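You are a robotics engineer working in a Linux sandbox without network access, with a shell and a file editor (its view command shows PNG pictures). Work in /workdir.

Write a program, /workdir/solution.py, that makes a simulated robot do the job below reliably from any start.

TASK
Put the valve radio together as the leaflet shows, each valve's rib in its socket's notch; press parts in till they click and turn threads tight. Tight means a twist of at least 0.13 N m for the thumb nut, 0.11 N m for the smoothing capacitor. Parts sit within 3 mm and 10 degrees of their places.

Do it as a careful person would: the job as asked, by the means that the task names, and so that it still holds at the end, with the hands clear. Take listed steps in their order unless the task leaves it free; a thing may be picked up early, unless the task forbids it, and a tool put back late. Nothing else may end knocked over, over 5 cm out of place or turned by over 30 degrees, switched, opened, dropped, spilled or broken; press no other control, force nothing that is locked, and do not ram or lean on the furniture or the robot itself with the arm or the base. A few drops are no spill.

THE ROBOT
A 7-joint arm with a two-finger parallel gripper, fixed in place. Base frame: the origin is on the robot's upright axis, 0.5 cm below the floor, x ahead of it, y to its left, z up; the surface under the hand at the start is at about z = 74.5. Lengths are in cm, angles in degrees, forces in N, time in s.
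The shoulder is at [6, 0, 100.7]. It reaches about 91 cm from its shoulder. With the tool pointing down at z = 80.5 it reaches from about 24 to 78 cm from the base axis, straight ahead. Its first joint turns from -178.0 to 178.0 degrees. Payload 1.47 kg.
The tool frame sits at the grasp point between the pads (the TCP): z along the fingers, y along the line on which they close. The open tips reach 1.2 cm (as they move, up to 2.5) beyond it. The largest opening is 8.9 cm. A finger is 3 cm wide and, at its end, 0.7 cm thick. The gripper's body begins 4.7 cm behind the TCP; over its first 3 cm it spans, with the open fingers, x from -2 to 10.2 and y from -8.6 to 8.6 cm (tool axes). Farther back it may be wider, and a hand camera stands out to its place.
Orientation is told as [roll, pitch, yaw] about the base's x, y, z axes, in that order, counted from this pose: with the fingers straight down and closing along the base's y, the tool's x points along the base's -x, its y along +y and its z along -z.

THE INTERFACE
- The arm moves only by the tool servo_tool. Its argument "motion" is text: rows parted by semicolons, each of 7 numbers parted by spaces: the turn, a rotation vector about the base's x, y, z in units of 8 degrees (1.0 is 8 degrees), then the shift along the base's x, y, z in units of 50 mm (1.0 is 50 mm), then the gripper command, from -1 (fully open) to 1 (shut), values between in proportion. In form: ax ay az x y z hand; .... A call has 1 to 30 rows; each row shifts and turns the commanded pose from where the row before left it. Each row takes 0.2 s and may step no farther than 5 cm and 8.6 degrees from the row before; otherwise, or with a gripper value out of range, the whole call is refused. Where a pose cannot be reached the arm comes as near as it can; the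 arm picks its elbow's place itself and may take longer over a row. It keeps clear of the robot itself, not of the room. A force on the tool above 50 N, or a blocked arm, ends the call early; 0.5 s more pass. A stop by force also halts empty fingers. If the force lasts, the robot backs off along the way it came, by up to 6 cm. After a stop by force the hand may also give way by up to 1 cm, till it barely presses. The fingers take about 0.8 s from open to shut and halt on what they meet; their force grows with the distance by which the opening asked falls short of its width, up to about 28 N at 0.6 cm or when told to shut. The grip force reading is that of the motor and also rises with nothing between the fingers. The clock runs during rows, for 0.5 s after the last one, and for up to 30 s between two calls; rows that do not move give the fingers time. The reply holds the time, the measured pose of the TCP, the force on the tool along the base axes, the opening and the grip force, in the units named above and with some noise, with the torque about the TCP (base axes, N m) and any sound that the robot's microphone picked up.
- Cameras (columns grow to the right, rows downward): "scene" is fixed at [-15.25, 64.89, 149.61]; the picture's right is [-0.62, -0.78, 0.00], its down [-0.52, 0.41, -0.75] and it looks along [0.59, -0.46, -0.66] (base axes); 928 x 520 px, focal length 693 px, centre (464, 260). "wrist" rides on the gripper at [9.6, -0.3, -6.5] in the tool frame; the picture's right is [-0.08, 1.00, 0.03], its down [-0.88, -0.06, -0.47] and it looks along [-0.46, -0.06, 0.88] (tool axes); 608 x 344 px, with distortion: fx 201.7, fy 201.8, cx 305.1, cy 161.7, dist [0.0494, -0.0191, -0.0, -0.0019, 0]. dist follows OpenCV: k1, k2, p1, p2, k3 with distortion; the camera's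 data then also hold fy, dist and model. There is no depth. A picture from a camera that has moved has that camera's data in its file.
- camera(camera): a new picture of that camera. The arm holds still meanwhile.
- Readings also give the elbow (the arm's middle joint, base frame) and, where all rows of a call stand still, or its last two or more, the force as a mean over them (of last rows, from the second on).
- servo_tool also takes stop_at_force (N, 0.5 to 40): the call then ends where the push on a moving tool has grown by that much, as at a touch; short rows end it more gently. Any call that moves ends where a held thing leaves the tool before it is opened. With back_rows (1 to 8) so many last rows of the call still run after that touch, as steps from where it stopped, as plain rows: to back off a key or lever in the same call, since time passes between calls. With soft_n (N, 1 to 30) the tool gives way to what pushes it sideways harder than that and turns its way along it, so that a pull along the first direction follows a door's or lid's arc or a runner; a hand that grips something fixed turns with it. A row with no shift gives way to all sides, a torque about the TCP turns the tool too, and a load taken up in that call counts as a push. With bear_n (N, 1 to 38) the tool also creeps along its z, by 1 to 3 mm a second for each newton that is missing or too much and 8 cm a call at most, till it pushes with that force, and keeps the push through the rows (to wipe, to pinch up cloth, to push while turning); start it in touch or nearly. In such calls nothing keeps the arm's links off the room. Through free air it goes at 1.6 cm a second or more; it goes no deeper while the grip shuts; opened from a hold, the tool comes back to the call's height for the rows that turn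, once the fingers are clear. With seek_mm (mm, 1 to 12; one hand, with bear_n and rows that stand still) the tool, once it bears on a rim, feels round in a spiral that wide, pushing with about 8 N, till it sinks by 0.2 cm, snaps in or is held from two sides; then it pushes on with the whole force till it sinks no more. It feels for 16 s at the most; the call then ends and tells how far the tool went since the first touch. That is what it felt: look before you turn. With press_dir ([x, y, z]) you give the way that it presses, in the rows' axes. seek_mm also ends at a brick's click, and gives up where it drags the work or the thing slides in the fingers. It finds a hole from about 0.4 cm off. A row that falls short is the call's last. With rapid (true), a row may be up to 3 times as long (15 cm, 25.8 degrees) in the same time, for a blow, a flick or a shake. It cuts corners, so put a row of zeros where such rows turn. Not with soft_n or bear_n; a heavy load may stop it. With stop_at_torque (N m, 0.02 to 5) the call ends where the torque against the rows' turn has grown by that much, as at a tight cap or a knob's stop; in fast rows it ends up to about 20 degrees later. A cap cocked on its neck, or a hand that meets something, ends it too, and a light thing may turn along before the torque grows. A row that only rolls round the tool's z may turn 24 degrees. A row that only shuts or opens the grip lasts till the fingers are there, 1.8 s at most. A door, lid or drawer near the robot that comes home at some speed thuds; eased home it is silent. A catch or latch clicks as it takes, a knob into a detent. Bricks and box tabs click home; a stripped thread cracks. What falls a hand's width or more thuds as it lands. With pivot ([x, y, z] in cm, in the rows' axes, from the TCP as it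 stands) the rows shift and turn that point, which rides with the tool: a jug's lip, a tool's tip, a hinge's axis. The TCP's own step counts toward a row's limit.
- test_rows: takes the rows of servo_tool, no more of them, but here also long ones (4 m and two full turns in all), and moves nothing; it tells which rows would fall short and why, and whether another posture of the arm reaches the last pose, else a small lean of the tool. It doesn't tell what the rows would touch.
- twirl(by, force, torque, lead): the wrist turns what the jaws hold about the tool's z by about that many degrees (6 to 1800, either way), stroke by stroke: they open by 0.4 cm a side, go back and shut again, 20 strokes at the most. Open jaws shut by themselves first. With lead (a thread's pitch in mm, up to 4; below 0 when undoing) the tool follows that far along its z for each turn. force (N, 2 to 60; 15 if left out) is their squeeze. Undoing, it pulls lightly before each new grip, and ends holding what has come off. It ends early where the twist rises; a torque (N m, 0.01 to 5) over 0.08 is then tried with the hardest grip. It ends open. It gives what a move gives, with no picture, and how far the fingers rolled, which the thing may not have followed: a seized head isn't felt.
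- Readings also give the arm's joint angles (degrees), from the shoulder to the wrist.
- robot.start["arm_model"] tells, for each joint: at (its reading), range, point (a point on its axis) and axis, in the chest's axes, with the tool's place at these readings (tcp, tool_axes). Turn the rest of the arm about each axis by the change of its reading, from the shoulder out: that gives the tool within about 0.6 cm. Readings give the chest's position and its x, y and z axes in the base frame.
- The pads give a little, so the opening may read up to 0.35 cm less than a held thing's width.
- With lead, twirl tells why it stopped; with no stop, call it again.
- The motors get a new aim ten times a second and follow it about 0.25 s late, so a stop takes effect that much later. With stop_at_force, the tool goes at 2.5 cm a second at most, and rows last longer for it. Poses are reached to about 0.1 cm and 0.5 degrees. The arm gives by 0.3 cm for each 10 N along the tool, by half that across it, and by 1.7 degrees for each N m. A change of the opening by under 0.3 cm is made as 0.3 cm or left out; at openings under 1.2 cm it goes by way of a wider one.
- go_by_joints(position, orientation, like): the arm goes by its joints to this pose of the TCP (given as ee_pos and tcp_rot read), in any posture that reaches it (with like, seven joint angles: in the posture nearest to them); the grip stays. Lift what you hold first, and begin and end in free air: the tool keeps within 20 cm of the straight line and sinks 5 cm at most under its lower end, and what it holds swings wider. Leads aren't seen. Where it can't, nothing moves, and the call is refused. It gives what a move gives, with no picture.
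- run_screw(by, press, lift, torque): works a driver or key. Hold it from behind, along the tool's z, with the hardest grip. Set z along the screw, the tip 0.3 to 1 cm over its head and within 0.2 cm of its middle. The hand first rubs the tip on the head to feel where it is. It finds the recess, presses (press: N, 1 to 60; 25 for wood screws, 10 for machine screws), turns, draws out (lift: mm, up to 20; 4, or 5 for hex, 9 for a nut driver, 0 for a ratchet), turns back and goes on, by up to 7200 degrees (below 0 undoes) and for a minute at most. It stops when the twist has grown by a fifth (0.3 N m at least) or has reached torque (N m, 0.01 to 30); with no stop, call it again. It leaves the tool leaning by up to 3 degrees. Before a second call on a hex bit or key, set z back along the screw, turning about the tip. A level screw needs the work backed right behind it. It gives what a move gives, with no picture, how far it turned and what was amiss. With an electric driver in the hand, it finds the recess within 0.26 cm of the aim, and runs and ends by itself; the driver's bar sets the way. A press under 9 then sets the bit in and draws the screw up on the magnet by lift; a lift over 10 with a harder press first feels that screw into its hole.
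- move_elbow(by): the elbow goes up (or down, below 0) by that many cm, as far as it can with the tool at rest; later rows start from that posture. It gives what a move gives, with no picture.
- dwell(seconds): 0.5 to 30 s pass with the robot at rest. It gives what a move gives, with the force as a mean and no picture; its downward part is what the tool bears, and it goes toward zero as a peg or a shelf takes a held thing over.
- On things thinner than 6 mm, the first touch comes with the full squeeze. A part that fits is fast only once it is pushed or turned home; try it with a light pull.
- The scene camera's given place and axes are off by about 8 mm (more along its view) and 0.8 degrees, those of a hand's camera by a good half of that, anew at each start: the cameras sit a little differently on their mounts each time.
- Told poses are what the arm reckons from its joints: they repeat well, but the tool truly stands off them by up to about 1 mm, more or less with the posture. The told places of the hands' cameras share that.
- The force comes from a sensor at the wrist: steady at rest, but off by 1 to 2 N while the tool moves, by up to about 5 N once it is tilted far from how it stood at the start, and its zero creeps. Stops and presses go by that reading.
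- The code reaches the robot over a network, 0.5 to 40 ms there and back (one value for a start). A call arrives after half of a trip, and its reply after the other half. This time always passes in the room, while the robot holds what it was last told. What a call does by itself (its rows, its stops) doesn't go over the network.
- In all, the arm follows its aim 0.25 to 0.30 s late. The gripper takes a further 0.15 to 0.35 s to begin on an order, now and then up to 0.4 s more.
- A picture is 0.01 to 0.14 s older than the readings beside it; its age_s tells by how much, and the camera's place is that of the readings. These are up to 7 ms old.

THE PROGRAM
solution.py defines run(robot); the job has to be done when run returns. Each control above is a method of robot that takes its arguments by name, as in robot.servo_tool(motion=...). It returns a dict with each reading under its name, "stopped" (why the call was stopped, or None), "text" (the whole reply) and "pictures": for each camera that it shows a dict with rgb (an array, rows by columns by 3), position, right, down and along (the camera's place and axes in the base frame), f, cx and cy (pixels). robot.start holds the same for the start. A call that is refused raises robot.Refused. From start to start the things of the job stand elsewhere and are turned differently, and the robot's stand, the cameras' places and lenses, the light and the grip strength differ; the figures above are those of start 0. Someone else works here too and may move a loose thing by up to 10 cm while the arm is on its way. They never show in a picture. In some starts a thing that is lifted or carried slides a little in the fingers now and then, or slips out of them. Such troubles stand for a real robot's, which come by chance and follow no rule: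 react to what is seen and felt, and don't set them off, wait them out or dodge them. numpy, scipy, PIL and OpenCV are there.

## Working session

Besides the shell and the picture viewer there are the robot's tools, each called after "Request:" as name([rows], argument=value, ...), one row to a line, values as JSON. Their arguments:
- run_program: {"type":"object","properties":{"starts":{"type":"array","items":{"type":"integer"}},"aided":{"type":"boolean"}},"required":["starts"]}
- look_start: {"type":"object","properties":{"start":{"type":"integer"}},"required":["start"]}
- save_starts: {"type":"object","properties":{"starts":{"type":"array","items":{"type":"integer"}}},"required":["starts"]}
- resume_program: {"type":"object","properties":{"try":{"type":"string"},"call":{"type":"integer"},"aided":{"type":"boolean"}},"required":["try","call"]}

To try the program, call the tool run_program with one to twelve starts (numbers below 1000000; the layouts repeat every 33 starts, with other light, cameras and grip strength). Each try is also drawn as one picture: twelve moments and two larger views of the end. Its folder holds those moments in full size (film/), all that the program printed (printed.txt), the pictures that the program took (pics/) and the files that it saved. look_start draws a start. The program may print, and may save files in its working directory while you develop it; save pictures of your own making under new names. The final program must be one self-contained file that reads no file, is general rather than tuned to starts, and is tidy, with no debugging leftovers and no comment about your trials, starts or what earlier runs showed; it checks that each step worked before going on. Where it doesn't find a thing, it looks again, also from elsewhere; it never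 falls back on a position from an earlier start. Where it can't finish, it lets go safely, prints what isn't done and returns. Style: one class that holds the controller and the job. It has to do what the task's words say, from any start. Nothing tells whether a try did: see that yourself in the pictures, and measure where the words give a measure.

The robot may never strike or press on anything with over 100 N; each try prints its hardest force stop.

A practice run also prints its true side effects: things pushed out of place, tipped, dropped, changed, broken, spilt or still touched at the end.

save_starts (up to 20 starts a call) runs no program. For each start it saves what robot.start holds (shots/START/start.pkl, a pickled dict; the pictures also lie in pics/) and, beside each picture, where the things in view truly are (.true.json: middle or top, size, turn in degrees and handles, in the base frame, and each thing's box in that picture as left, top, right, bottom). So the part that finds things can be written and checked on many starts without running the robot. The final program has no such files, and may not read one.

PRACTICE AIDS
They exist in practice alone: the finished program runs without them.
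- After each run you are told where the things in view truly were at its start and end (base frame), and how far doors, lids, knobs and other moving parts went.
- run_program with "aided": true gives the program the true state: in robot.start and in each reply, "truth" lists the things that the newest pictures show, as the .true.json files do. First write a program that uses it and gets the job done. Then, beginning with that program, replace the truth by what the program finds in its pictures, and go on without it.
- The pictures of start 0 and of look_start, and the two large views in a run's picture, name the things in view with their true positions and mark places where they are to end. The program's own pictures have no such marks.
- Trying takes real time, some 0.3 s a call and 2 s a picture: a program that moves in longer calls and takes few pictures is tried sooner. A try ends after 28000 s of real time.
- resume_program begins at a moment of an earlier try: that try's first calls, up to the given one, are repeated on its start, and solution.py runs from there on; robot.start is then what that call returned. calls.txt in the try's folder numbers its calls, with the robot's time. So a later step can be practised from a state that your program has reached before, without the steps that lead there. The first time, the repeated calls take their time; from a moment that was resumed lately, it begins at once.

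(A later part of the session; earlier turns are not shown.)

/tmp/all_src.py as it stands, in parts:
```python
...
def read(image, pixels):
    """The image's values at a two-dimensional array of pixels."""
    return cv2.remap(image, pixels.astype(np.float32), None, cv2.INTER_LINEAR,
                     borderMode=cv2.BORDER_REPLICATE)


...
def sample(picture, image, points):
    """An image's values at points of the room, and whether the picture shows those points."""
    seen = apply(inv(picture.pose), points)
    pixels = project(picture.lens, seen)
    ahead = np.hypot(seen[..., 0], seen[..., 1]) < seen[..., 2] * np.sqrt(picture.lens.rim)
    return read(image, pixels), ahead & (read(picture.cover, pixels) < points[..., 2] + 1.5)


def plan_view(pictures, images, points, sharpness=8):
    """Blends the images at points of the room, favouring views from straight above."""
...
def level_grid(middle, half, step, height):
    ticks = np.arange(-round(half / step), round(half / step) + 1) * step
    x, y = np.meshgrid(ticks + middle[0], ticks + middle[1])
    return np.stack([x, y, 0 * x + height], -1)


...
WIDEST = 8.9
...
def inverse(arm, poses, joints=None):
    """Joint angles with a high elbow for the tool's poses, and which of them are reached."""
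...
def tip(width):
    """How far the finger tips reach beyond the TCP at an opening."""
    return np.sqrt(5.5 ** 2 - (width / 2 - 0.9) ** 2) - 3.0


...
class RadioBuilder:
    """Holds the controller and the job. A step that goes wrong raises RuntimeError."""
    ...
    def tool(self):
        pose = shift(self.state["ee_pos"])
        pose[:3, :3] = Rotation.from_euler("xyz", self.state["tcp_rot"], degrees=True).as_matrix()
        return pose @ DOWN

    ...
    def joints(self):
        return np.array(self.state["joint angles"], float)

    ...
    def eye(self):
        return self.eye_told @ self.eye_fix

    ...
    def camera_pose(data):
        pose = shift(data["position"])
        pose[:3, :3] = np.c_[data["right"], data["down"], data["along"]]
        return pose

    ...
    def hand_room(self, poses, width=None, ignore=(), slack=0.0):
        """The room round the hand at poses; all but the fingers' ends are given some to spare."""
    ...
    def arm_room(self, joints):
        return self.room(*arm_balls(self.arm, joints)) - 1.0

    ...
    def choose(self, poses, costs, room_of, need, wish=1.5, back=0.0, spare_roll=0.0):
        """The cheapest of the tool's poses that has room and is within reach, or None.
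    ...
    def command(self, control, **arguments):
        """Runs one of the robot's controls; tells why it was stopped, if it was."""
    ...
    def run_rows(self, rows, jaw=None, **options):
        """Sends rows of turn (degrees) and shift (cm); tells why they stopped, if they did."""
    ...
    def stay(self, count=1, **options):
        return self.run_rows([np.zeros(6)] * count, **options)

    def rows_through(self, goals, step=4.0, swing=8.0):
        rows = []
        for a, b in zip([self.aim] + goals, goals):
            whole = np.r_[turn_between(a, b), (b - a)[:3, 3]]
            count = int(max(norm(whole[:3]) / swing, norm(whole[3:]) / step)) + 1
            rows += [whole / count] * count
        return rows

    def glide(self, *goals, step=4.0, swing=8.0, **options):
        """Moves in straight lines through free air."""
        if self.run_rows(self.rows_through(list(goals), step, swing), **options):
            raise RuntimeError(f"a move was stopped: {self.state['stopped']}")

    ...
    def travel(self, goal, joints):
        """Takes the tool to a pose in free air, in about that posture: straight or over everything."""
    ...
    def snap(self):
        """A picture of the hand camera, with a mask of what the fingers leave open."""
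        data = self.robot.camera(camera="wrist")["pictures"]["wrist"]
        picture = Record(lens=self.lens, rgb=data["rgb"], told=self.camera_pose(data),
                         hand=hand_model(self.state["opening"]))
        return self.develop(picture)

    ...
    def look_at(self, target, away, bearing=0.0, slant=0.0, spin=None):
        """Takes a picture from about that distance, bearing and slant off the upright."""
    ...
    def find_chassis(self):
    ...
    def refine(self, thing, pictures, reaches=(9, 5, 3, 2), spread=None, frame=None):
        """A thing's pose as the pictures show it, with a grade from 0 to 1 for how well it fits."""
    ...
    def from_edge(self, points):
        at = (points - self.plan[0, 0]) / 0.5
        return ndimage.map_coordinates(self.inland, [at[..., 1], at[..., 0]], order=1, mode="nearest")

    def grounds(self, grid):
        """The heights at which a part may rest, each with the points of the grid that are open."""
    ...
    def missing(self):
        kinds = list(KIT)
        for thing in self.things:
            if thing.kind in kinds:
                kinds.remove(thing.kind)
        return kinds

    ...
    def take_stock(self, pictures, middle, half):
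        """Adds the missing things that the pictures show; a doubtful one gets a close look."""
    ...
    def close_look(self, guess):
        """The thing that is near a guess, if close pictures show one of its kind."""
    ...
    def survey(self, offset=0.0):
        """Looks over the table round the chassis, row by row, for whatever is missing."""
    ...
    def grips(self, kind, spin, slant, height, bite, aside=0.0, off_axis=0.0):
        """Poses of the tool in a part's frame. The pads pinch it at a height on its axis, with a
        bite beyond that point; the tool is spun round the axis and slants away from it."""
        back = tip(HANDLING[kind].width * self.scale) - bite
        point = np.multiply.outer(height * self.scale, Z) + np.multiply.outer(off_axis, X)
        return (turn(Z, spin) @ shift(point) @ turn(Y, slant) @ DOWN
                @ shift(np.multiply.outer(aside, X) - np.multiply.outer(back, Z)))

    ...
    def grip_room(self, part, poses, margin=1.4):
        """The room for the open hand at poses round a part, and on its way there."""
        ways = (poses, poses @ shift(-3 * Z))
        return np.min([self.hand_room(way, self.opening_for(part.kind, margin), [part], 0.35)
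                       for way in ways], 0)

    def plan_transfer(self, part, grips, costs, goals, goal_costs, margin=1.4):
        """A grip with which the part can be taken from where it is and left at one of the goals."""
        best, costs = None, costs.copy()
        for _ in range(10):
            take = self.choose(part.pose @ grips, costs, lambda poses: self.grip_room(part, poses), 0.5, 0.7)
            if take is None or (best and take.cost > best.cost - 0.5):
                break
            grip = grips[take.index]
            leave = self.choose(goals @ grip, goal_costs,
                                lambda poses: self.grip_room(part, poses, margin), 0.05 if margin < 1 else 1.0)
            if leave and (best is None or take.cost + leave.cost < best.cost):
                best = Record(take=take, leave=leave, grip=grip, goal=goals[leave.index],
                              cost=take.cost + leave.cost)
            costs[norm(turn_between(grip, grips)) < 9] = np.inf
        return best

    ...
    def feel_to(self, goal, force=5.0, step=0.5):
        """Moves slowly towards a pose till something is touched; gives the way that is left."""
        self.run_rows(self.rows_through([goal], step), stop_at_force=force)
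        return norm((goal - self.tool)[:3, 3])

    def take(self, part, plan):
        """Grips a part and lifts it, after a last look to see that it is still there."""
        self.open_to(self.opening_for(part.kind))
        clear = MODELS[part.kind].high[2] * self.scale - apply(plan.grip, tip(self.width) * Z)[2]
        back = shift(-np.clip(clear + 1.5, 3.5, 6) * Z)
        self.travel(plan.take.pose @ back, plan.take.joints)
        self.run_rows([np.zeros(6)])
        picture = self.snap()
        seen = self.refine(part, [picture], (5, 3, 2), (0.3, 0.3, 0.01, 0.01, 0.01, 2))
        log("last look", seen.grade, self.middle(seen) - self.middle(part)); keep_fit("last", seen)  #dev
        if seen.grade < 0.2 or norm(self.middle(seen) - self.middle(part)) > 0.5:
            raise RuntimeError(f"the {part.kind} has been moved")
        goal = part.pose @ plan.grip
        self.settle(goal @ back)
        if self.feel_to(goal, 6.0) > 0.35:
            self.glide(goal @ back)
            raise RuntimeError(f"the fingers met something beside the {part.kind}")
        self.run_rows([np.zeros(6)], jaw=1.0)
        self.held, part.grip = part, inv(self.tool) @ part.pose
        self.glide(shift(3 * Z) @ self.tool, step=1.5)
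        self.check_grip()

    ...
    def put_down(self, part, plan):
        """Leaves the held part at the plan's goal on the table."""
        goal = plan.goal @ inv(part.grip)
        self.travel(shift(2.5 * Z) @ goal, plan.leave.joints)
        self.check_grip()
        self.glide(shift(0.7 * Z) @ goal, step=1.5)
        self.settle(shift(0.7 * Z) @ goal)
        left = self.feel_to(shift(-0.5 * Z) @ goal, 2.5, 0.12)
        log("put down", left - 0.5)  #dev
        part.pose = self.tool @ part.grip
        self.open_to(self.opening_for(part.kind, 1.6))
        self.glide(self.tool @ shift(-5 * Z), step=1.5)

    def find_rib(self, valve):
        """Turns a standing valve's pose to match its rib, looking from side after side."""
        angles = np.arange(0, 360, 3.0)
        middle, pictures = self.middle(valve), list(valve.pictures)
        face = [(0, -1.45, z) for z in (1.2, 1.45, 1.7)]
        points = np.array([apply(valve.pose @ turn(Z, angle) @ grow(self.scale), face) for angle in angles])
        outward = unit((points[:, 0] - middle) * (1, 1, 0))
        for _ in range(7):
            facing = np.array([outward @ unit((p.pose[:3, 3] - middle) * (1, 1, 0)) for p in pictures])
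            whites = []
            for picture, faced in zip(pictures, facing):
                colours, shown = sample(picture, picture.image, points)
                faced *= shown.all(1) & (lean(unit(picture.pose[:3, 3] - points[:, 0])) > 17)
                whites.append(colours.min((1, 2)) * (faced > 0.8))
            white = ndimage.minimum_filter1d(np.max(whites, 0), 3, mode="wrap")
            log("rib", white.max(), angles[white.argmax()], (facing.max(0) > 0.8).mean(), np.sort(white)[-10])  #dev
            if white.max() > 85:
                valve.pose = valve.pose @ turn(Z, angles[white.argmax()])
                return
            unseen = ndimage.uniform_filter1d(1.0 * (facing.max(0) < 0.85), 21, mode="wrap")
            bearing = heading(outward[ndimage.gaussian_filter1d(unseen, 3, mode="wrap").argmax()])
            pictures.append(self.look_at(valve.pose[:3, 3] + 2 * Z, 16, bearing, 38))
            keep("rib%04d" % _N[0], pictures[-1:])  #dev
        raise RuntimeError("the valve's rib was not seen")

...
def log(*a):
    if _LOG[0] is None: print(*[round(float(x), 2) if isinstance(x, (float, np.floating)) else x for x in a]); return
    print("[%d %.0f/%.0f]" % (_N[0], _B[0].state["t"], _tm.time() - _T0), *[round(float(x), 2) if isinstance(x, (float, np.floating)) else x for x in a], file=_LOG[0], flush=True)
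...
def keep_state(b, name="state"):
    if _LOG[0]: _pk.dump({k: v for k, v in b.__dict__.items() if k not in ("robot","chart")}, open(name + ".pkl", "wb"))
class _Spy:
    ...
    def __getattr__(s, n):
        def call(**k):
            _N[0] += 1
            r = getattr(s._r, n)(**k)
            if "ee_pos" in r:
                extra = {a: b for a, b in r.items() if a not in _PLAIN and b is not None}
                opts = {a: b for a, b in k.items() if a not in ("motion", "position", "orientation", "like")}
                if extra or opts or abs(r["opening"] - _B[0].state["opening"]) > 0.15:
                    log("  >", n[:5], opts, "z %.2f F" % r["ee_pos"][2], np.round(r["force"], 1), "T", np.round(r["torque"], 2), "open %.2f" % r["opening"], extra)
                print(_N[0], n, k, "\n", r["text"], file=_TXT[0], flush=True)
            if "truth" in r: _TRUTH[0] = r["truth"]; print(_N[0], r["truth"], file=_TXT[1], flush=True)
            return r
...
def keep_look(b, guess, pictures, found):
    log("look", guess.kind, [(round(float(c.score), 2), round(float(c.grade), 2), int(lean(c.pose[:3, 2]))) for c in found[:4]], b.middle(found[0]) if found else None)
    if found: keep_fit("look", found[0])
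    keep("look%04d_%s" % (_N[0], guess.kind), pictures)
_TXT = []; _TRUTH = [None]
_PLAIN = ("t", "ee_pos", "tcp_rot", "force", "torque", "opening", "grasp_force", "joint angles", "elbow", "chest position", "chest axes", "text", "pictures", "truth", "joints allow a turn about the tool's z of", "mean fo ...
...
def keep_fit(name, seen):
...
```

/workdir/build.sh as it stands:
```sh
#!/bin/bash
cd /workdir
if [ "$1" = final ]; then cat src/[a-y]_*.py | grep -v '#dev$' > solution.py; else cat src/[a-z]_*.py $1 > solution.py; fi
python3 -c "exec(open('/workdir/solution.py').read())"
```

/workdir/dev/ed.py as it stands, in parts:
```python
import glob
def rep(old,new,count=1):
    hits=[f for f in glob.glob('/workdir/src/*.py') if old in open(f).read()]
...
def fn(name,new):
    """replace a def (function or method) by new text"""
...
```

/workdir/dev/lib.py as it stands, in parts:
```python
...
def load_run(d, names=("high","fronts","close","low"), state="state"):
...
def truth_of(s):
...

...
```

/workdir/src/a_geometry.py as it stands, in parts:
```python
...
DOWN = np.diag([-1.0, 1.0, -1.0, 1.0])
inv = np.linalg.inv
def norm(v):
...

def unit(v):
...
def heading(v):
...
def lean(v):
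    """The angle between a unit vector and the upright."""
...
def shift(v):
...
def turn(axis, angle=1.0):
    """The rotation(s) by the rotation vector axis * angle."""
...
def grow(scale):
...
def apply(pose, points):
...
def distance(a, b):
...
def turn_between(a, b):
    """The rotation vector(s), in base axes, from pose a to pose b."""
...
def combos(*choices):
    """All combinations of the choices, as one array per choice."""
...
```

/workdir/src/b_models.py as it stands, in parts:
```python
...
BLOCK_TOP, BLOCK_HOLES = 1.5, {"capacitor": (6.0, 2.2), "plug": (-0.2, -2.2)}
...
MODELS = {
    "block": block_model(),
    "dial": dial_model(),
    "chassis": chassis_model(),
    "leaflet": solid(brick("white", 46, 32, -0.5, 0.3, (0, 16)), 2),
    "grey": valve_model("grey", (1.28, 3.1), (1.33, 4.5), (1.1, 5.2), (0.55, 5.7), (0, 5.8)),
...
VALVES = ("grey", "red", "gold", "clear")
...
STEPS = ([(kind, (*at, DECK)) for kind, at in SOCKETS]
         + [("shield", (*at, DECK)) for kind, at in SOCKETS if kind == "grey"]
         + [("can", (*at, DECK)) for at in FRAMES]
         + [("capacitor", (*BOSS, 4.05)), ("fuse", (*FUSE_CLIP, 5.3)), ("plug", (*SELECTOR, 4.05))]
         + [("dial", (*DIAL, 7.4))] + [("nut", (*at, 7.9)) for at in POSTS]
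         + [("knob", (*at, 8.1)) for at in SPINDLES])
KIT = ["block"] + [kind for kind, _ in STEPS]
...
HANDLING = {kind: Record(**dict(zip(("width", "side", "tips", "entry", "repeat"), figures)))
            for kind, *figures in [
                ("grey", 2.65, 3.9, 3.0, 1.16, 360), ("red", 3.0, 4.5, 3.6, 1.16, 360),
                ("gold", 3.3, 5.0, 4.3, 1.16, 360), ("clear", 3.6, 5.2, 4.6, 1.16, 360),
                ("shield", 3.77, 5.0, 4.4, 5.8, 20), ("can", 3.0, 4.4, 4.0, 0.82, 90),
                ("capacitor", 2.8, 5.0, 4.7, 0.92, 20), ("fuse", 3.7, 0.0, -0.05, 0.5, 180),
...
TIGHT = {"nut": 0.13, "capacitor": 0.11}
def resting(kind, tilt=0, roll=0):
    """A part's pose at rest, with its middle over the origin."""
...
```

View /workdir/v/m.png

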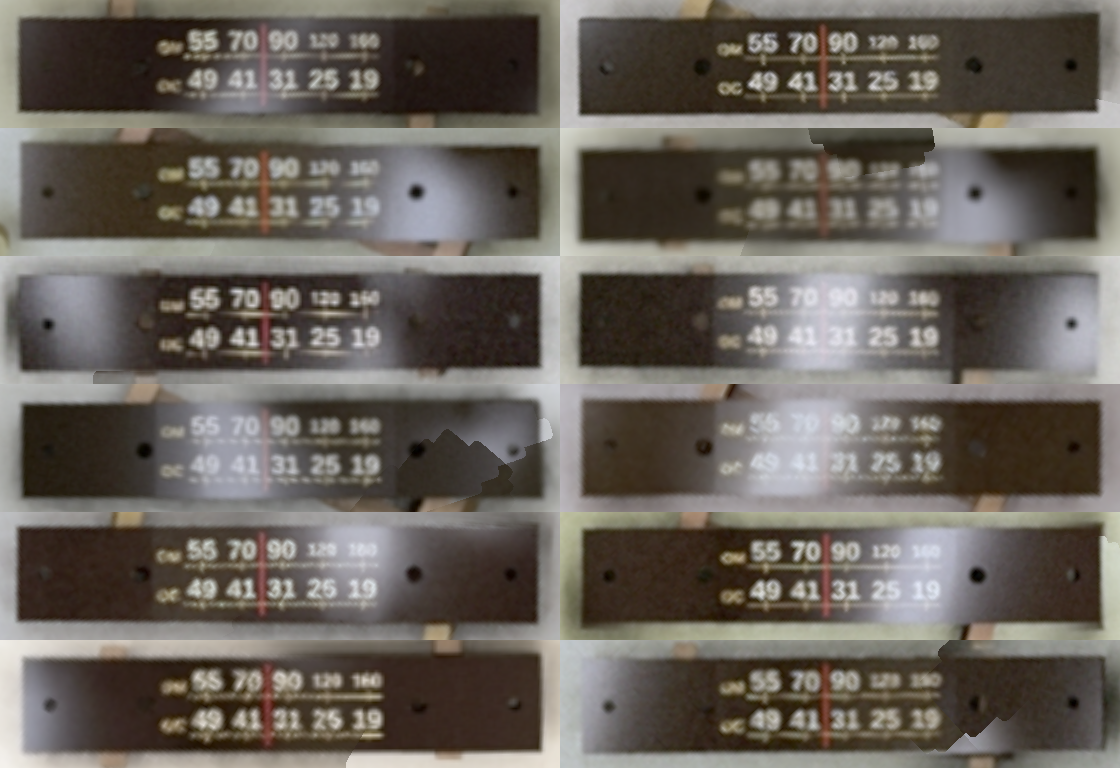

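```bash
cd /workdir && cat > src/i_handle.py <<'EOF'
    def find_rib(self, valve):
        """Turns a standing valve's pose to match its rib, looking from side after side."""
        angles = np.arange(0, 360, 3.0)
        middle, pictures = self.middle(valve), list(valve.pictures)
        face = [(0, -1.45, z) for z in (1.2, 1.45, 1.7)]
        points = np.array([apply(valve.pose @ turn(Z, angle) @ grow(self.scale), face) for angle in angles])
        outward = unit((points[:, 0] - middle) * (1, 1, 0))
        for _ in range(7):
            facing = np.array([outward @ unit((p.pose[:3, 3] - middle) * (1, 1, 0)) for p in pictures])
            whites = []
            for picture, faced in zip(pictures, facing):
                colours, shown = sample(picture, picture.image, points)
                faced *= shown.all(1) & (lean(unit(picture.pose[:3, 3] - points[:, 0])) > 17)
                whites.append(colours.min((1, 2)) * (faced > 0.8))
            white = ndimage.minimum_filter1d(np.max(whites, 0), 3, mode="wrap")
            if white.max() > 85:
                log("rib", white.max(), len(pictures), np.sort(white)[-10])  #dev
                valve.pose = valve.pose @ turn(Z, angles[white.argmax()])
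                return
            unseen = ndimage.uniform_filter1d(1.0 * (facing.max(0) < 0.85), 21, mode="wrap")
            bearing = heading(outward[ndimage.gaussian_filter1d(unseen, 3, mode="wrap").argmax()])
            pictures.append(self.look_at(valve.pose[:3, 3] + 2 * Z, 16, bearing, 38))
        raise RuntimeError("the valve's rib was not seen")

    def read_dial(self, dial):
        """Turns the dial's pose to match its print, whose red pointer is left of the middle."""
        tries = [self.refine(Record(kind="dial", pose=dial.pose @ shift(x * X)), dial.pictures)
                 for x in (-1, 0, 1)]
        dial.pose = max(tries, key=lambda seen: seen.grade).pose
        grid = level_grid((0, 0), 1.8, 0.05, 0.5)
        face = plan_view(dial.pictures, [picture.image for picture in dial.pictures],
                         apply(dial.pose, grid * self.scale))[0].mean(0)
        red = -ndimage.gaussian_filter1d(face[:, 0] - face[:, 1], 3, order=2)
        pointer = grid[0, red.argmax(), 0]
        log("pointer", pointer, red.max(), [round(float(t.grade), 2) for t in tries])  #dev
        if not 0.45 < abs(pointer) < 1.15:
            raise RuntimeError("the dial's pointer was not seen")
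        dial.pose = dial.pose @ turn(Z, 180 * (pointer > 0))

    def loose(self, kind):
        parts = [thing for thing in self.things if thing.kind == kind and not hasattr(thing, "seat")]
        return sorted(parts, key=lambda part: distance(part.pose, self.tool))

    def forget(self, *gone):
        self.things = [thing for thing in self.things if not any(thing is other for other in gone)]

    def look_round(self, middle):
        """Takes stock anew near a point, where something is not as it was."""
        middle = np.r_[middle[:2], self.table]
        along = heading(self.chassis.pose[:3, 0])
        pictures = [self.look_at(middle + 7 * turn(Z, along + bearing)[:3, 0], 26, along + bearing, 8)
                    for bearing in (30, 150, 270)]
        for thing in [thing for kind in set(KIT) for thing in self.loose(kind)]:
            if norm(self.middle(thing) - middle) < 18:
                seen = self.refine(thing, pictures, (4, 3, 2))
                if seen.views > 1 and seen.grade < 0.15:
                    log("forget", thing.kind, seen.grade)  #dev
                    self.forget(thing)
        self.take_stock(pictures, middle, 24)

    def locate(self, kind):
        """A loose part of a kind, freshly seen from near by; it is searched for if it has gone."""
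        for attempt in range(5):
            if not self.loose(kind):
                self.survey(11.0 * (attempt % 3 - 1))
            for part in self.loose(kind)[:1]:
                self.forget(part)
                found = self.close_look(part)
                if found:
                    self.things.append(found)
                    return found
                self.look_round(self.middle(part))
        raise LookupError(f"the {kind} was not found")

    def fix_chassis(self, picture):
        """Corrects the chassis's pose by a picture; what is mounted goes with it."""
        seen = self.refine(self.chassis, [picture], (6, 3, 2), (1, 1, 0.01, 0.01, 0.01, 2))
        log("chassis", seen.grade, (seen.pose - self.chassis.pose)[:2, 3], turn_between(self.chassis.pose, seen.pose)[2]); keep_fit("chassis", seen)  #dev
        self.chassis.pose = seen.pose
        for thing in self.things:
            if hasattr(thing, "seat"):
                thing.pose = self.chassis.pose @ thing.seat

    # ---- choosing grips

    def grips(self, width, height, spin, slant=0.0, bite=0.0, aside=0.0, costs=0.0):
        """Poses of the tool in a part's frame. The pads pinch it at a height on its axis, with a
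        bite beyond that point; the tool is spun round the axis and slants away from it."""
        back = np.multiply.outer(tip(width * self.scale) - bite, Z)
        poses = (turn(Z, spin) @ shift(height * self.scale * Z) @ turn(Y, slant) @ DOWN
                 @ shift(np.multiply.outer(aside, X) - back))
        return Record(width=width * self.scale, poses=poses, costs=costs + np.zeros(len(poses)))

    def top_grips(self, part):
        """The grips that suit mounting a part. A valve's rib is to face the camera."""
        form = HANDLING[part.kind]
        if part.kind == "fuse":
            return self.end_grips(part, 3.7, (0,), (0.1, -0.1))
        if part.kind == "dial":
            spin, bite = combos((0, 180), (0, -0.45))
            return self.grips(form.width, form.tips, spin, 0, bite, costs=-6 * bite)
        if part.kind in VALVES:
            spin = np.arange(40.0, 141, 10)
            return self.grips(form.width, form.tips, spin, costs=((spin - 90) / 60) ** 2)
        width = 1.12 if part.kind == "plug" else form.width
        return self.grips(width, form.tips, np.arange(0.0, 360, form.repeat))

    def end_grips(self, part, length, slants, bites):
        """The grips that take a lying part by its two ends."""
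        spin, slant, bite = combos((0, 180), slants, bites)
        grips = self.grips(length, 0, spin, slant, bite, costs=(slant / 30) ** 2 - 4 * bite)
        level = shift(self.middle(part)) @ turn(Z, heading(part.pose[:3, 2]) + 90)
        grips.poses = inv(part.pose) @ level @ grips.poses
        return grips

    def side_grips(self, part, slants):
        """The grips that take a part as it rests, at these slants to its axis."""
        form, lying = HANDLING[part.kind], 20 < lean(part.pose[:3, 2]) < 160
        rolls = (0, -8, 8, -16, 16, -22, 22) if lying else range(0, 360, 15)
        if part.kind == "can":
            rolls = (0,) if lying else range(0, 360, 90)
        roll, slant, flip, bite, aside = combos(rolls, slants, (-1, 1), (0.3, 0.5, 0.75, 1.0, 1.3),
                                                (0, -0.4, 0.4, -0.8, 0.8))
        spin = lying * heading(part.pose[2, :2]) + roll + 90 * (1 - flip)
        grips = self.grips(form.width, form.side, spin, slant * flip, bite, aside)
        grips.costs += 1.5 / np.minimum(bite, 1.5 - np.abs(aside)) + lying * (roll / 12) ** 2
        grips.costs += (lean(-(part.pose @ grips.poses)[:, :3, 2]) / 60) ** 2
        return grips

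    def handle_grips(self, width, spins):
        """The grips on the plug's handle that keep clear of its disc."""
        spin, slant, bite, aside = combos(spins, range(-56, 57, 8), np.arange(-0.4, 0.9, 0.1),
                                          np.arange(-0.6, 0.7, 0.1))
        depth = bite * np.cos(np.radians(slant)) + np.abs(np.sin(np.radians(slant))) * 1.5
        depth -= aside * np.sin(np.radians(slant))
        keep = (depth > 0.7) & (depth < 0.9)
        return self.grips(width, 2.8, spin[keep], slant[keep], bite[keep], aside[keep],
                          1.5 / (bite[keep] + 0.8))

    def seats(self, kind, place):
        """The poses that a part may have in its place on the chassis."""
        poses = (self.chassis.pose @ shift(np.multiply(place, self.scale))
                 @ turn(Z, np.arange(0, 360, HANDLING[kind].repeat)))
        if kind == "fuse":
            poses = poses @ turn(Z, 90) @ turn(X, 90)
        return Record(poses=poses, costs=np.zeros(len(poses)), room=0.0)

    def free_spots(self, part, *rests):
        """Poses in which a part rests in those ways on open parts of the table, within easy reach."""
        spots = self.plan[::5, ::5].reshape(-1, 3)
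        reach = norm((spots - self.shoulder)[:, :2])
        keep = (self.from_edge(spots) > 6) & (reach > 32) & (reach < 66)
        keep &= self.grounds(spots[None])[0][1][0]
        spots, reach = spots[keep], reach[keep]
        room = self.room(spots[:, None] + 1.5 * Z, 0.0, [part], 99)
        costs = (norm(spots - self.middle(part)) / 30 + np.maximum(0, 8 - room) / 2
                 + np.maximum(0, np.abs(reach - 48) - 8) / 6 + np.maximum(0, 12 - self.from_edge(spots)) / 5)
        best = np.argsort(costs + 99 * (room < 3.5))[:60]
        at, angle, rest = combos(best, range(0, 360, 20), range(len(rests))).astype(int)
        return Record(poses=shift(spots[at]) @ turn(Z, angle) @ np.array(rests)[rest], costs=costs[at],
                      room=0.4)

    def detours(self, part):
        """Grips and goals, the most useful first, that bring a part nearer to being mounted."""
        tilt = lean(part.pose[:3, 2])
        if part.kind == "plug" and tilt > 20:
            block = self.loose("block")[0]
            place = np.multiply((*BLOCK_HOLES["plug"], BLOCK_TOP - 0.85), self.scale)
            hole = Record(poses=block.pose @ shift(place) @ turn(Z, np.arange(0, 360, 10)),
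                          costs=np.zeros(36), room=0.3, hole=block)
            yield self.handle_grips(1.12, (0, 180)), hole
            if tilt < 60:
                yield self.handle_grips(2.15, (90, 270)), hole
            leaning = [grow(self.scale) @ resting("plug", way) @ grow(1 / self.scale) for way in (-34, 34)]
            yield self.side_grips(part, range(55, 100, 7)), self.free_spots(part, *leaning)
        elif part.kind != "fuse":
            slants = (0, 15, 30, 45) if tilt < 20 else range(30, 66, 7)
            yield self.side_grips(part, slants), self.free_spots(part, np.eye(4))
        as_it_is = shift(-part.pose[:3, 3]) @ part.pose
        points = apply(as_it_is, MODELS[part.kind].points * self.scale)
        spots = self.free_spots(part, shift([*-points.mean(0)[:2], -points[:, 2].min()]) @ as_it_is)
        if part.kind != "fuse":
            yield self.side_grips(part, range(50, 141, 10)), spots
        if part.kind in ("fuse", "can"):
            length = MODELS[part.kind].high[2] - MODELS[part.kind].low[2]
            yield self.end_grips(part, length, range(-40, 41, 10), (0.1, -0.1)), spots

    def grip_room(self, part, width, poses):
        """The room for the open hand at poses round a part, and on its way there."""
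        return np.min([self.hand_room(way, width, [part], 0.35)
                       for way in (poses, poses @ shift(-3 * Z))], 0)

    def plan_transfer(self, part, grips, goals, spare_roll=0.0):
        """A grip with which the part can be taken from where it is and left at one of the goals."""
        best, costs = None, grips.costs.copy()
        taking, leaving = (functools.partial(self.grip_room, part, grips.width + margin)
                           for margin in (1.4, 0.9))
        least = -0.1 if part.kind == "fuse" else 0.47
        for _ in range(10):
            take = self.choose(part.pose @ grips.poses, costs, taking, least, 0.7, back=4)
            if take is None or (best and take.cost > best.cost - 0.5):
                break
            grip = grips.poses[take.index]
            leave = self.choose(goals.poses @ grip, goals.costs, leaving, goals.room, 1.5, 4, spare_roll)
            if leave and (best is None or take.cost + leave.cost < best.cost):
                best = Record(take=take, leave=leave, grip=grip, width=grips.width, goals=goals,
                              goal=goals.poses[leave.index], cost=take.cost + leave.cost)
            costs[norm(turn_between(grip, grips.poses)) < 7] = np.inf
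        if best: log("plan", part.kind, best.cost, "lean", lean(-best.take.pose[:3, 2]), lean(-best.leave.pose[:3, 2]), "to", best.goal[:3, 3], lean(best.goal[:3, 2]))  #dev
        return best

    # ---- taking and putting down

    def open_to(self, width):
        self.held, self.width = None, min(width, WIDEST)
        self.stay()

    def rise(self, height):
        self.glide(shift(height * Z) @ self.aim, step=1.5)

    def feel_to(self, goal, force, step=0.12):
        """Moves slowly towards a pose till something is touched; gives the way that is left."""
        self.run_rows(self.rows_through([goal], step), stop_at_force=force)
        return distance(goal, self.tool)

    def lower_to(self, goal, force, beyond=0.4):
        """Lowers the tool till it touches; gives how far above a pose that is."""
        self.feel_to(shift(-beyond * Z) @ goal, force)
        return (self.tool - goal)[2, 3]

    def take(self, part, plan):
        """Grips a part and lifts it, after a last look to see that it is still there."""
        self.open_to(plan.width + 1.4)
        points = apply(inv(plan.grip), MODELS[part.kind].points * self.scale)
        depth = tip(self.width) - points[np.abs(points[:, 0]) < 2, 2].min()
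        back = shift(-np.clip(depth + 1.0, 3, 5) * Z)
        self.travel(plan.take.pose @ back, plan.take.joints)
        self.stay()
        seen = self.refine(part, [self.snap()], (5, 3, 2), (0.3, 0.3, 0.01, 0.01, 0.01, 2))
        log("last look", seen.grade, (self.middle(seen) - self.middle(part))[:2]); keep_fit("last", seen)  #dev
        if seen.grade < 0.15 or norm(self.middle(seen) - self.middle(part)) > 0.5:
            raise RuntimeError(f"the {part.kind} has been moved")
        if self.feel_to(plan.take.pose, 6.0, 0.4) > 0.35:
            raise RuntimeError(f"the fingers met something beside the {part.kind}")
        self.stay(jaw=1.0)
        self.held, part.grip, part.width = part, inv(self.tool) @ part.pose, plan.width
        self.rise(3)
        self.check_grip()

    def check_grip(self):
        if abs(self.state["opening"] + 0.1 - self.held.width) > 0.4:
            raise RuntimeError(f"the {self.held.kind} is not in the fingers as it should be")

    def see_grip(self, picture):
        """Corrects by a picture how the held part sits in the fingers."""
        part, pads = self.held, self.tool @ shift(1.5 * Z)
        part.grip[1, 3] -= apply(part.grip, MODELS[part.kind].middle * self.scale)[1]
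        part.pose = self.tool @ part.grip
        seen = self.refine(part, [picture], (10, 5, 3, 2), (0.1, 0.01, 0.1, 0.1, 2, 0.1), pads)
        log("in hand", seen.grade, (inv(self.tool) @ seen.pose - part.grip)[:3, 3], turn_between(part.grip, inv(self.tool) @ seen.pose)); keep_fit("hand", seen)  #dev
        if part.kind in VALVES:
            kind, part.kind = part.kind, "rib"
            part.pose = self.refine(part, [picture], (5, 3, 2, 2), (0.01,) * 5 + (12,), part.pose).pose
            part.kind = kind
        part.grip = inv(self.tool) @ part.pose

    def let_go(self, margin):
        part = self.held
        part.pose = self.tool @ part.grip
        self.open_to(part.width + margin)
        self.glide(self.aim @ shift(-4.5 * Z), step=1.5)

    def put_down(self, part, plan):
        """Leaves the held part at the plan's goal, on the table or in the block's hole."""
        goal = plan.goal @ inv(part.grip)
        self.travel(shift(3 * Z) @ goal, plan.leave.joints)
        self.glide(shift(1.2 * Z) @ goal, step=1.0)
        self.check_grip()
        left = self.lower_to(goal, 2.5, 0.7)
        for offset in (0.12, -0.12, 0.24, -0.24, 0.36, -0.36) * hasattr(plan.goals, "hole"):
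            log("hole", left)  #dev
            if left < 0.45:
                break
            aim = shift(offset * plan.goal[:3, 0]) @ goal
            self.glide(shift(0.4 * Z) @ self.aim, shift((left + 0.4) * Z) @ aim, step=0.3)
            left = self.lower_to(aim, 2.5)
        log("put down", left)  #dev
        self.let_go(1.4)

EOF
cat > src/y_job.py <<'EOF'
    # ---- mounting

    def make_ready(self, kind, place):
        """A part of a kind and a plan for mounting it; it is stood up or brought nearer if need be."""
        for _ in range(6):
            if kind == "plug":
                self.locate("block")
            part = self.locate(kind)
            if kind == "fuse" or lean(part.pose[:3, 2]) < 20:
                if kind == "fuse":
                    part.pose = shift(self.middle(part)) @ turn(Z, heading(part.pose[:3, 2]) + 90) @ turn(X, 90)
                elif kind == "dial":
                    self.read_dial(part)
                elif kind in VALVES:
                    self.find_rib(part)
                plan = self.plan_transfer(part, self.top_grips(part), self.seats(kind, place),
                                          200 * (kind in TIGHT))
                if plan:
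                    return part, plan
            keep_state(self, "s%04d" % _N[0])  #dev
            plans = (self.plan_transfer(part, grips, goals) for grips, goals in self.detours(part))
            plan = next(filter(None, plans), None)
            if plan is None:
                raise RuntimeError(f"there is no way to grip the {kind}")
            self.take(part, plan)
            self.put_down(part, plan)
        raise RuntimeError(f"the {kind} does not stay as it is put")

    def lead_in(self, part, plan):
        """Brings the held part over its seat and lowers it; gives the tool's pose for it to be home."""
        seat, entry = inv(self.chassis.pose) @ plan.goal, HANDLING[part.kind].entry * self.scale
        self.travel(shift((entry + 2.5) * Z) @ plan.leave.pose, plan.leave.joints)
        self.glide(shift((entry + 1.2) * Z) @ plan.leave.pose, step=1.0)
        self.stay()
        self.check_grip()
        picture = self.snap()
        self.see_grip(picture)
        self.fix_chassis(picture)
        home = self.chassis.pose @ seat @ inv(part.grip)
        self.glide(shift((entry + 0.5) * Z) @ home, step=0.4)
        left = self.lower_to(home, 4)
        log("LEFT", part.kind, left, "of", entry); self.snap()  #dev
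        if left > 0.6 * entry and part.kind not in ("fuse", "nut", "capacitor"):
            self.stay(3, bear_n=9, seek_mm=3)
            log("after seek", (self.tool - home)[:3, 3])  #dev
        return seat, home

    def press(self, forces, home):
        """Bears down harder and harder till there is a click; tells whether there was one."""
        for force in forces:
            if self.sounds:
                break
            self.stay(4, bear_n=force)
            log("after bear", force, (self.tool - home)[:3, 3])  #dev
        self.stay(3, bear_n=1.5)
        return bool(self.sounds)

    def push_on(self, part):
        """Presses a part home with the tips of the shut fingers."""
        top = apply(part.pose, MODELS[part.kind].points * self.scale)[:, 2].max()
        goal = shift(np.r_[self.middle(part)[:2], top + tip(0)] - self.tool[:3, 3]) @ self.tool
        self.glide(shift(2.5 * Z) @ goal, step=1.5)
        self.open_to(0.0)
        self.glide(shift(1.0 * Z) @ goal, step=1.0)
        log("top at", self.lower_to(goal, 4))  #dev
        clicked = self.press((12, 20, 28, 38), goal)
        self.rise(3)
        return clicked

    def screw(self, part, home):
        for _ in range(4):
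            self.run_rows([np.r_[-16 * Z, 0, 0, 0]] * 3, bear_n=5, stop_at_torque=0.15)
            log("after turn", (self.tool - home)[:3, 3], self.joints[6])  #dev
        self.held = None
        for _ in range(8):
            self.command("twirl", by=360, force=20, torque=TIGHT[part.kind] + 0.05, lead=2)
            log("after twirl", (self.tool - home)[:3, 3], self.joints[6]); self.snap()  #dev
            if "twist" in str(self.state["stopped"]) or "tight" in self.state["text"]:
                break
        self.held = part

    def mount(self, kind, place):
        part, plan = self.make_ready(kind, place)
        keep_state(self, "s%04d" % _N[0])  #dev
        self.take(part, plan)
        self.sounds = ""
        seat, home = self.lead_in(part, plan)
        clicked = True
        if kind in TIGHT:
            self.screw(part, home)
        else:
            clicked = kind != "fuse" and self.press((10, 17, 24, 30), home)
        self.let_go(0.9)
        part.seat, part.pose = seat, self.chassis.pose @ seat
        self.snap()  #dev
        if not clicked and kind != "dial":
            clicked = self.push_on(part)
        log("DONE", kind, clicked)  #dev

    def recover(self):
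        """Gets clear after a step has gone wrong; what is still held is put down on the table."""
        part = self.held
        if part and self.state["opening"] < 0.6:
            part.pose = self.tool @ part.grip
            self.open_to(2.0)
        self.run_rows(self.rows_through([shift(5 * Z) @ self.tool], 1.5))
        if self.held:
            spots = self.free_spots(part, np.eye(4) if part.kind != "fuse" else resting("fuse", 90))
            poses = spots.poses @ inv(part.grip)
            leave = self.choose(poses, spots.costs, functools.partial(self.grip_room, part, part.width + 1), -0.5)
            self.put_down(part, Record(goal=spots.poses[leave.index], goals=spots, leave=leave))

    def build(self):
        self.find_chassis()
        self.survey()
        self.unknown_height = 0.0
        log("missing", self.missing())  #dev
        for kind, place in [STEPS[i] for i in (0, 5, 7, 9, 10, 11, 12, 13, 15)]:
            for _ in range(2):
                try:
                    self.mount(kind, place)
                    break
                except Exception as trouble:
                    import traceback; log("TROUBLE", trouble, [(f.name, f.lineno) for f in traceback.extract_tb(trouble.__traceback__)][1:])  #dev
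                    keep_state(self, "t%04d" % _N[0])  #dev
                    self.recover()


def run(robot):
    RadioBuilder(robot).build()
EOF
python3 - <<'EOF'
exec(open('/workdir/dev/ed.py').read())
rep('''            if "truth" in r:''','''            if n == "camera":
                w = r["pictures"][k["camera"]]; _pk.dump(dict(rgb=w["rgb"], told=_B[0].camera_pose(w), opening=_B[0].state["opening"], things=[Record(kind=t.kind, pose=t.pose) for t in _B[0].things], held=_B[0].held and (_B[0].held.kind, _B[0].held.grip)), open("p%04d.pkl" % _N[0], "wb"))
            if "truth" in r:''')
rep('''    keep("look%04d_%s" % (_N[0], guess.kind), pictures)
''','')
rep('''    if _LOG[0]: _pk.dump({k: v for k, v in b.__dict__.items() if k not in ("robot","chart")}, open(name + ".pkl", "wb"))''','''    class P(_pk.Pickler):
        def reducer_override(s, o):
            if isinstance(o, Record) and hasattr(o, "kind"): return Record, (), {k: v for k, v in o.__dict__.items() if k not in ("fit", "pictures")}
            return NotImplemented
    if _LOG[0]:
        with open(name + ".pkl", "wb") as f: P(f).dump({k: v for k, v in b.__dict__.items() if k not in ("robot", "chart", "overview")})''')
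rep('''opts = {a: b for a, b in k.items() if a not in ("motion", "position", "orientation", "like")}
                if extra or opts or abs(r["opening"] - _B[0].state["opening"]) > 0.15:''','''opts = {a: b for a, b in k.items() if a not in ("motion", "position", "orientation", "like", "stop_at_force")}
                if "by as much as was asked" in str(extra.get("stopped")): del extra["stopped"]
                if extra or opts:''')
EOF
./build.sh; df -h /workdir | tail -1; du -sh runs; cat > /tmp/a.py <<'EOF'
exec(open('/workdir/dev/lib.py').read())
for s in range(33):
    print(s,[(t['kind'],t['tilt']) for t in truth_of(s) if (t['kind'] in('knob','nut','shield','dial'))==(t['tilt']>20)],end='; ')
f=sorted(glob.glob('runs/010_start0/s0*.pkl'))[0]
b,P=load_run('runs/010_start0',(),f.split('/')[-1][:-4]); b.aim=b.tool
for part in b.things[2:]:
    if part.kind=='block': continue
    t=time.time(); place=[p for k,p in STEPS if k==part.kind][0]; plan=None
    if part.kind=='fuse': part.pose = shift(b.middle(part)) @ turn(Z, heading(part.pose[:3, 2]) + 90) @ turn(X, 90)
    if part.kind=='fuse' or lean(part.pose[:3,2])<20: plan=b.plan_transfer(part,b.top_grips(part),b.seats(part.kind,place),200*(part.kind in TIGHT))
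    if not plan: plan=next(filter(None,(b.plan_transfer(part,g,o) for g,o in b.detours(part))),None)
    if not plan or time.time()-t>2: print(part.kind,bool(plan),time.time()-t)
g=b.handle_grips(1.12,(0,180)); c=np.array([[apply(p,[x,0,tip(g.width)])[2] for x in(-1.5,1.5)] for p in g.poses]).min(1); print(c.min(),c.max(),len(c),b.scale)
EOF
python3 /tmp/a.py
```

```text
/dev/vda        252G  2.8G   79G   4% /
1.1G	runs
0 [('chassis', 0)]; 1 [('chassis', 0)]; 2 [('chassis', 0)]; 3 [('chassis', 0)]; 4 [('chassis', 0)]; 5 [('chassis', 0)]; 6 [('chassis', 0)]; 7 [('chassis', 0)]; 8 [('chassis', 0)]; 9 [('chassis', 0)]; 10 [('chassis', 0)]; 11 [('chassis', 0), ('grey', 0)]; 12 [('chassis', 0)]; 13 [('chassis', 0)]; 14 [('chassis', 0)]; 15 [('chassis', 0)]; 16 [('chassis', 0)]; 17 [('chassis', 0)]; 18 [('chassis', 0)]; 19 [('chassis', 0)]; 20 [('chassis', 0)]; 21 [('chassis', 0)]; 22 [('chassis', 0)]; 23 [('chassis', 0), ('capacitor', 0)]; 24 [('chassis', 0)]; 25 [('chassis', 0)]; 26 [('chassis', 0), ('can', 0)]; 27 [('chassis', 0)]; 28 [('chassis', 0)]; 29 [('chassis', 0)]; 30 [('chassis', 0)]; 31 [('chassis', 0)]; 32 [('chassis', 0)]; plan dial 0.53 lean 0.0 0.0 to [37.2  14.53 81.5 ] 0.0
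plan can 5.01 lean 0.58 0.58 to [32.51 55.53 75.94] 89.42
can True 3.1086645126342773
plan gold 3.07 lean 23.45 65.0 to [ 57.16 -10.35  74.52] 0.0
plan red 4.75 lean 3.55 3.55 to [57.63 -6.87 75.71] 86.45
red True 3.4889748096466064
plan plug 3.91 lean 6.29 6.29 to [58.88  8.51 75.85] 93.71
plug True 6.815697193145752
plan shield 0.55 lean 0.0 0.0 to [51.24 21.84 78.29] 0.0
plan shield 0.51 lean 0.0 0.0 to [51.24 21.84 78.29] 0.0
plan grey 4.7 lean 23.72 65.0 to [ 57.16 -10.35  74.52] 0.0
plan capacitor 4.36 lean 35.26 65.0 to [ 57.16 -17.85  74.52] 0.0
plan clear 4.08 lean 16.8 65.0 to [52.16 32.15 74.52] 0.0
plan knob 0.59 lean 0.0 0.0 to [38.5  20.81 82.16] 0.0
plan grey 4.68 lean 23.0 65.0 to [ 57.16 -10.35  74.52] 0.0
plan knob 1.53 lean 0.0 0.0 to [38.5  20.81 82.16] 0.0
plan nut 2.51 lean 0.0 0.0 to [39.42 25.25 81.97] 0.0
plan can 5.73 lean 8.93 8.93 to [56.9  -8.04 76.  ] 91.07
can True 5.0143561363220215
plan nut 2.94 lean 0.0 0.0 to [39.42 25.25 81.97] 0.0
plan fuse 4.43 lean 0.0 0.0 to [33.48 -1.57 79.52] 90.0
1.7426404247813143 1.94108356796451 694 0.9437653851223108
```

```bash
cd /workdir && cat > /tmp/a.py <<'EOF'
exec(open('/workdir/dev/lib.py').read())
f=sorted(glob.glob('runs/010_start0/s0*.pkl'))[0]
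b,P=load_run('runs/010_start0',(),f.split('/')[-1][:-4]); b.aim=b.tool
for part in b.things[2:]:
    if part.kind not in('can','red','plug'): continue
    g,o=next(b.detours(part)); poses=part.pose@g.poses; room=b.grip_room(part,g.width+1.4,poses); j,ok=inverse(b.arm,poses); ok2=inverse(b.arm,poses@shift(-4*Z),j)[1]; ar=b.arm_room(j)>0.5
    print(part.kind,b.middle(part),part.pose[:3,2],part.pose[2,:2],len(room),(room>.47).sum(),ok.sum(),ok2.sum(),ar.sum(),((room>.47)&ok&ok2&ar).sum(),room.max())
EOF
python3 /tmp/a.py
```

```text
can [40.29 54.57 75.81] [ 1.   -0.04  0.01] [0.04 1.  ] 300 76 50 2 300 0 1.2365867049619994
red [66.91 36.51 75.84] [0.46 0.88 0.06] [-0.  1.] 2100 215 0 0 2100 0 1.3408741899032521
plug [58.02  9.81 75.72] [-0.5  -0.86 -0.06] [ 1.   -0.01] 694 1 461 473 38 1 0.5247972575143772
can [25.18 22.2  76.17] [ 0.92 -0.4  -0.02] [0. 1.] 300 47 275 300 230 47 1.540785086960247
```

```bash
cd /workdir && python3 - <<'EOF'
exec(open('/workdir/dev/ed.py').read())
fn('handle_grips','''
    def handle_grips(self, width, spins):
        """The grips on the plug's handle that just keep clear of its disc."""
        spin, slant, aside = combos(spins, range(-56, 57, 8), np.arange(-0.6, 0.65, 0.05))
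        sine, cosine = np.sin(np.radians(slant)), np.cos(np.radians(slant))
        bite = (0.9 * self.scale - 1.5 * np.abs(sine) + aside * sine) / cosine
        costs = np.where(bite > -0.55, np.exp(-2 * bite) + np.abs(aside), np.inf)
        return self.grips(width, 2.8, spin, slant, bite, aside, costs)
''')
rep('''        grips.costs += (lean(-(part.pose @ grips.poses)[:, :3, 2]) / 60) ** 2
''','''        grips.costs += (lean(-(part.pose @ grips.poses)[:, :3, 2]) / 60) ** 2 + (slant / 70) ** 2
''')
EOF
cat > /tmp/a.py <<'EOF'
exec(open('/workdir/dev/lib.py').read())
f=sorted(glob.glob('runs/010_start0/s0*.pkl'))[0]
b,P=load_run('runs/010_start0',(),f.split('/')[-1][:-4]); b.aim=b.tool
part=b.loose('plug')[0]
for tilt,roll in ((95,90),(95,60),(95,45),(90,0),(117,0),(34,0)):
  for yaw in (0,90,180,270):
    part.pose=shift([55,-11,b.table])@turn(Z,yaw)@grow(b.scale)@resting('plug',tilt,roll)@grow(1/b.scale)
    print(tilt,roll,yaw,part.pose[:3,2],end=' '); plan=next(filter(None,(b.plan_transfer(part,g,o) for g,o in b.detours(part))),None)
EOF
python3 /tmp/a.py
```

```text
95 90 0 [ 0.   -1.   -0.09] plan plug 4.54 lean 55.0 40.0 to [ 38.91 -18.52  75.19] 0.0
95 90 90 [ 1.   -0.   -0.09] plan plug 5.25 lean 15.0 15.0 to [58.36 -9.35 75.88] 95.0
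95 90 180 [ 0.    1.   -0.09] plan plug 4.8 lean 25.0 25.0 to [ 56.63 -11.83  75.88] 95.0
95 90 270 [-1.    0.   -0.09] plan plug 5.24 lean 5.0 5.0 to [ 56.89 -11.9   75.88] 95.0
95 60 0 [ 0.   -1.   -0.09] plan plug 4.87 lean 25.0 25.0 to [57.16 -8.79 75.91] 95.0
95 60 90 [ 1.   -0.   -0.09] plan plug 5.18 lean 15.0 15.0 to [58.36 -9.35 75.91] 95.0
95 60 180 [ 0.    1.   -0.09] plan plug 4.74 lean 25.0 25.0 to [ 56.63 -11.83  75.91] 95.0
95 60 270 [-1.    0.   -0.09] plan plug 5.39 lean 25.0 25.0 to [57.43 -8.81 75.91] 95.0
95 45 0 [ 0.   -1.   -0.09] plan plug 4.93 lean 25.0 25.0 to [57.16 -8.79 75.88] 95.0
95 45 90 [ 1.   -0.   -0.09] plan plug 5.25 lean 15.0 15.0 to [58.36 -9.35 75.88] 95.0
95 45 180 [ 0.    1.   -0.09] plan plug 4.8 lean 25.0 25.0 to [ 56.63 -11.83  75.88] 95.0
95 45 270 [-1.    0.   -0.09] plan plug 5.24 lean 5.0 5.0 to [ 56.89 -11.9   75.88] 95.0
90 0 0 [ 0. -1.  0.] plan plug 4.83 lean 20.0 20.0 to [57.7  -8.88 75.74] 90.0
90 0 90 [ 1. -0.  0.] plan plug 7.72 lean 10.62 63.35 to [57.16 -9.51 74.62] 34.0
90 0 180 [0. 1. 0.] plan plug 4.75 lean 20.0 20.0 to [ 56.62 -11.83  75.74] 90.0
90 0 270 [-1.  0.  0.] plan plug 5.17 lean 10.0 10.0 to [ 57.43 -11.9   75.74] 90.0
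117 0 0 [ 0.   -0.89 -0.45] plan plug 5.57 lean 27.0 27.0 to [57.16 -8.95 76.36] 117.0
117 0 90 [ 0.89 -0.   -0.45] plan plug 5.83 lean 17.0 17.0 to [57.86 -9.14 76.36] 117.0
117 0 180 [ 0.    0.89 -0.45] plan plug 5.44 lean 27.0 27.0 to [ 56.68 -11.67  76.36] 117.0
117 0 270 [-0.89  0.   -0.45] plan plug 6.06 lean 7.0 7.0 to [ 57.4  -11.73  76.36] 117.0
34 0 0 [ 0.   -0.56  0.83] plan plug 0.93 lean 34.0 0.0 to [ 38.91 -18.52  75.19] 0.0
34 0 90 [ 0.56 -0.    0.83] plan plug 1.01 lean 34.0 0.0 to [ 38.91 -18.52  75.19] 0.0
34 0 180 [0.   0.56 0.83] plan plug 1.03 lean 34.0 0.0 to [ 38.91 -18.52  75.19] 0.0
34 0 270 [-0.56  0.    0.83] plan plug 1.42 lean 37.16 16.0 to [ 38.91 -18.52  75.19] 0.0
```

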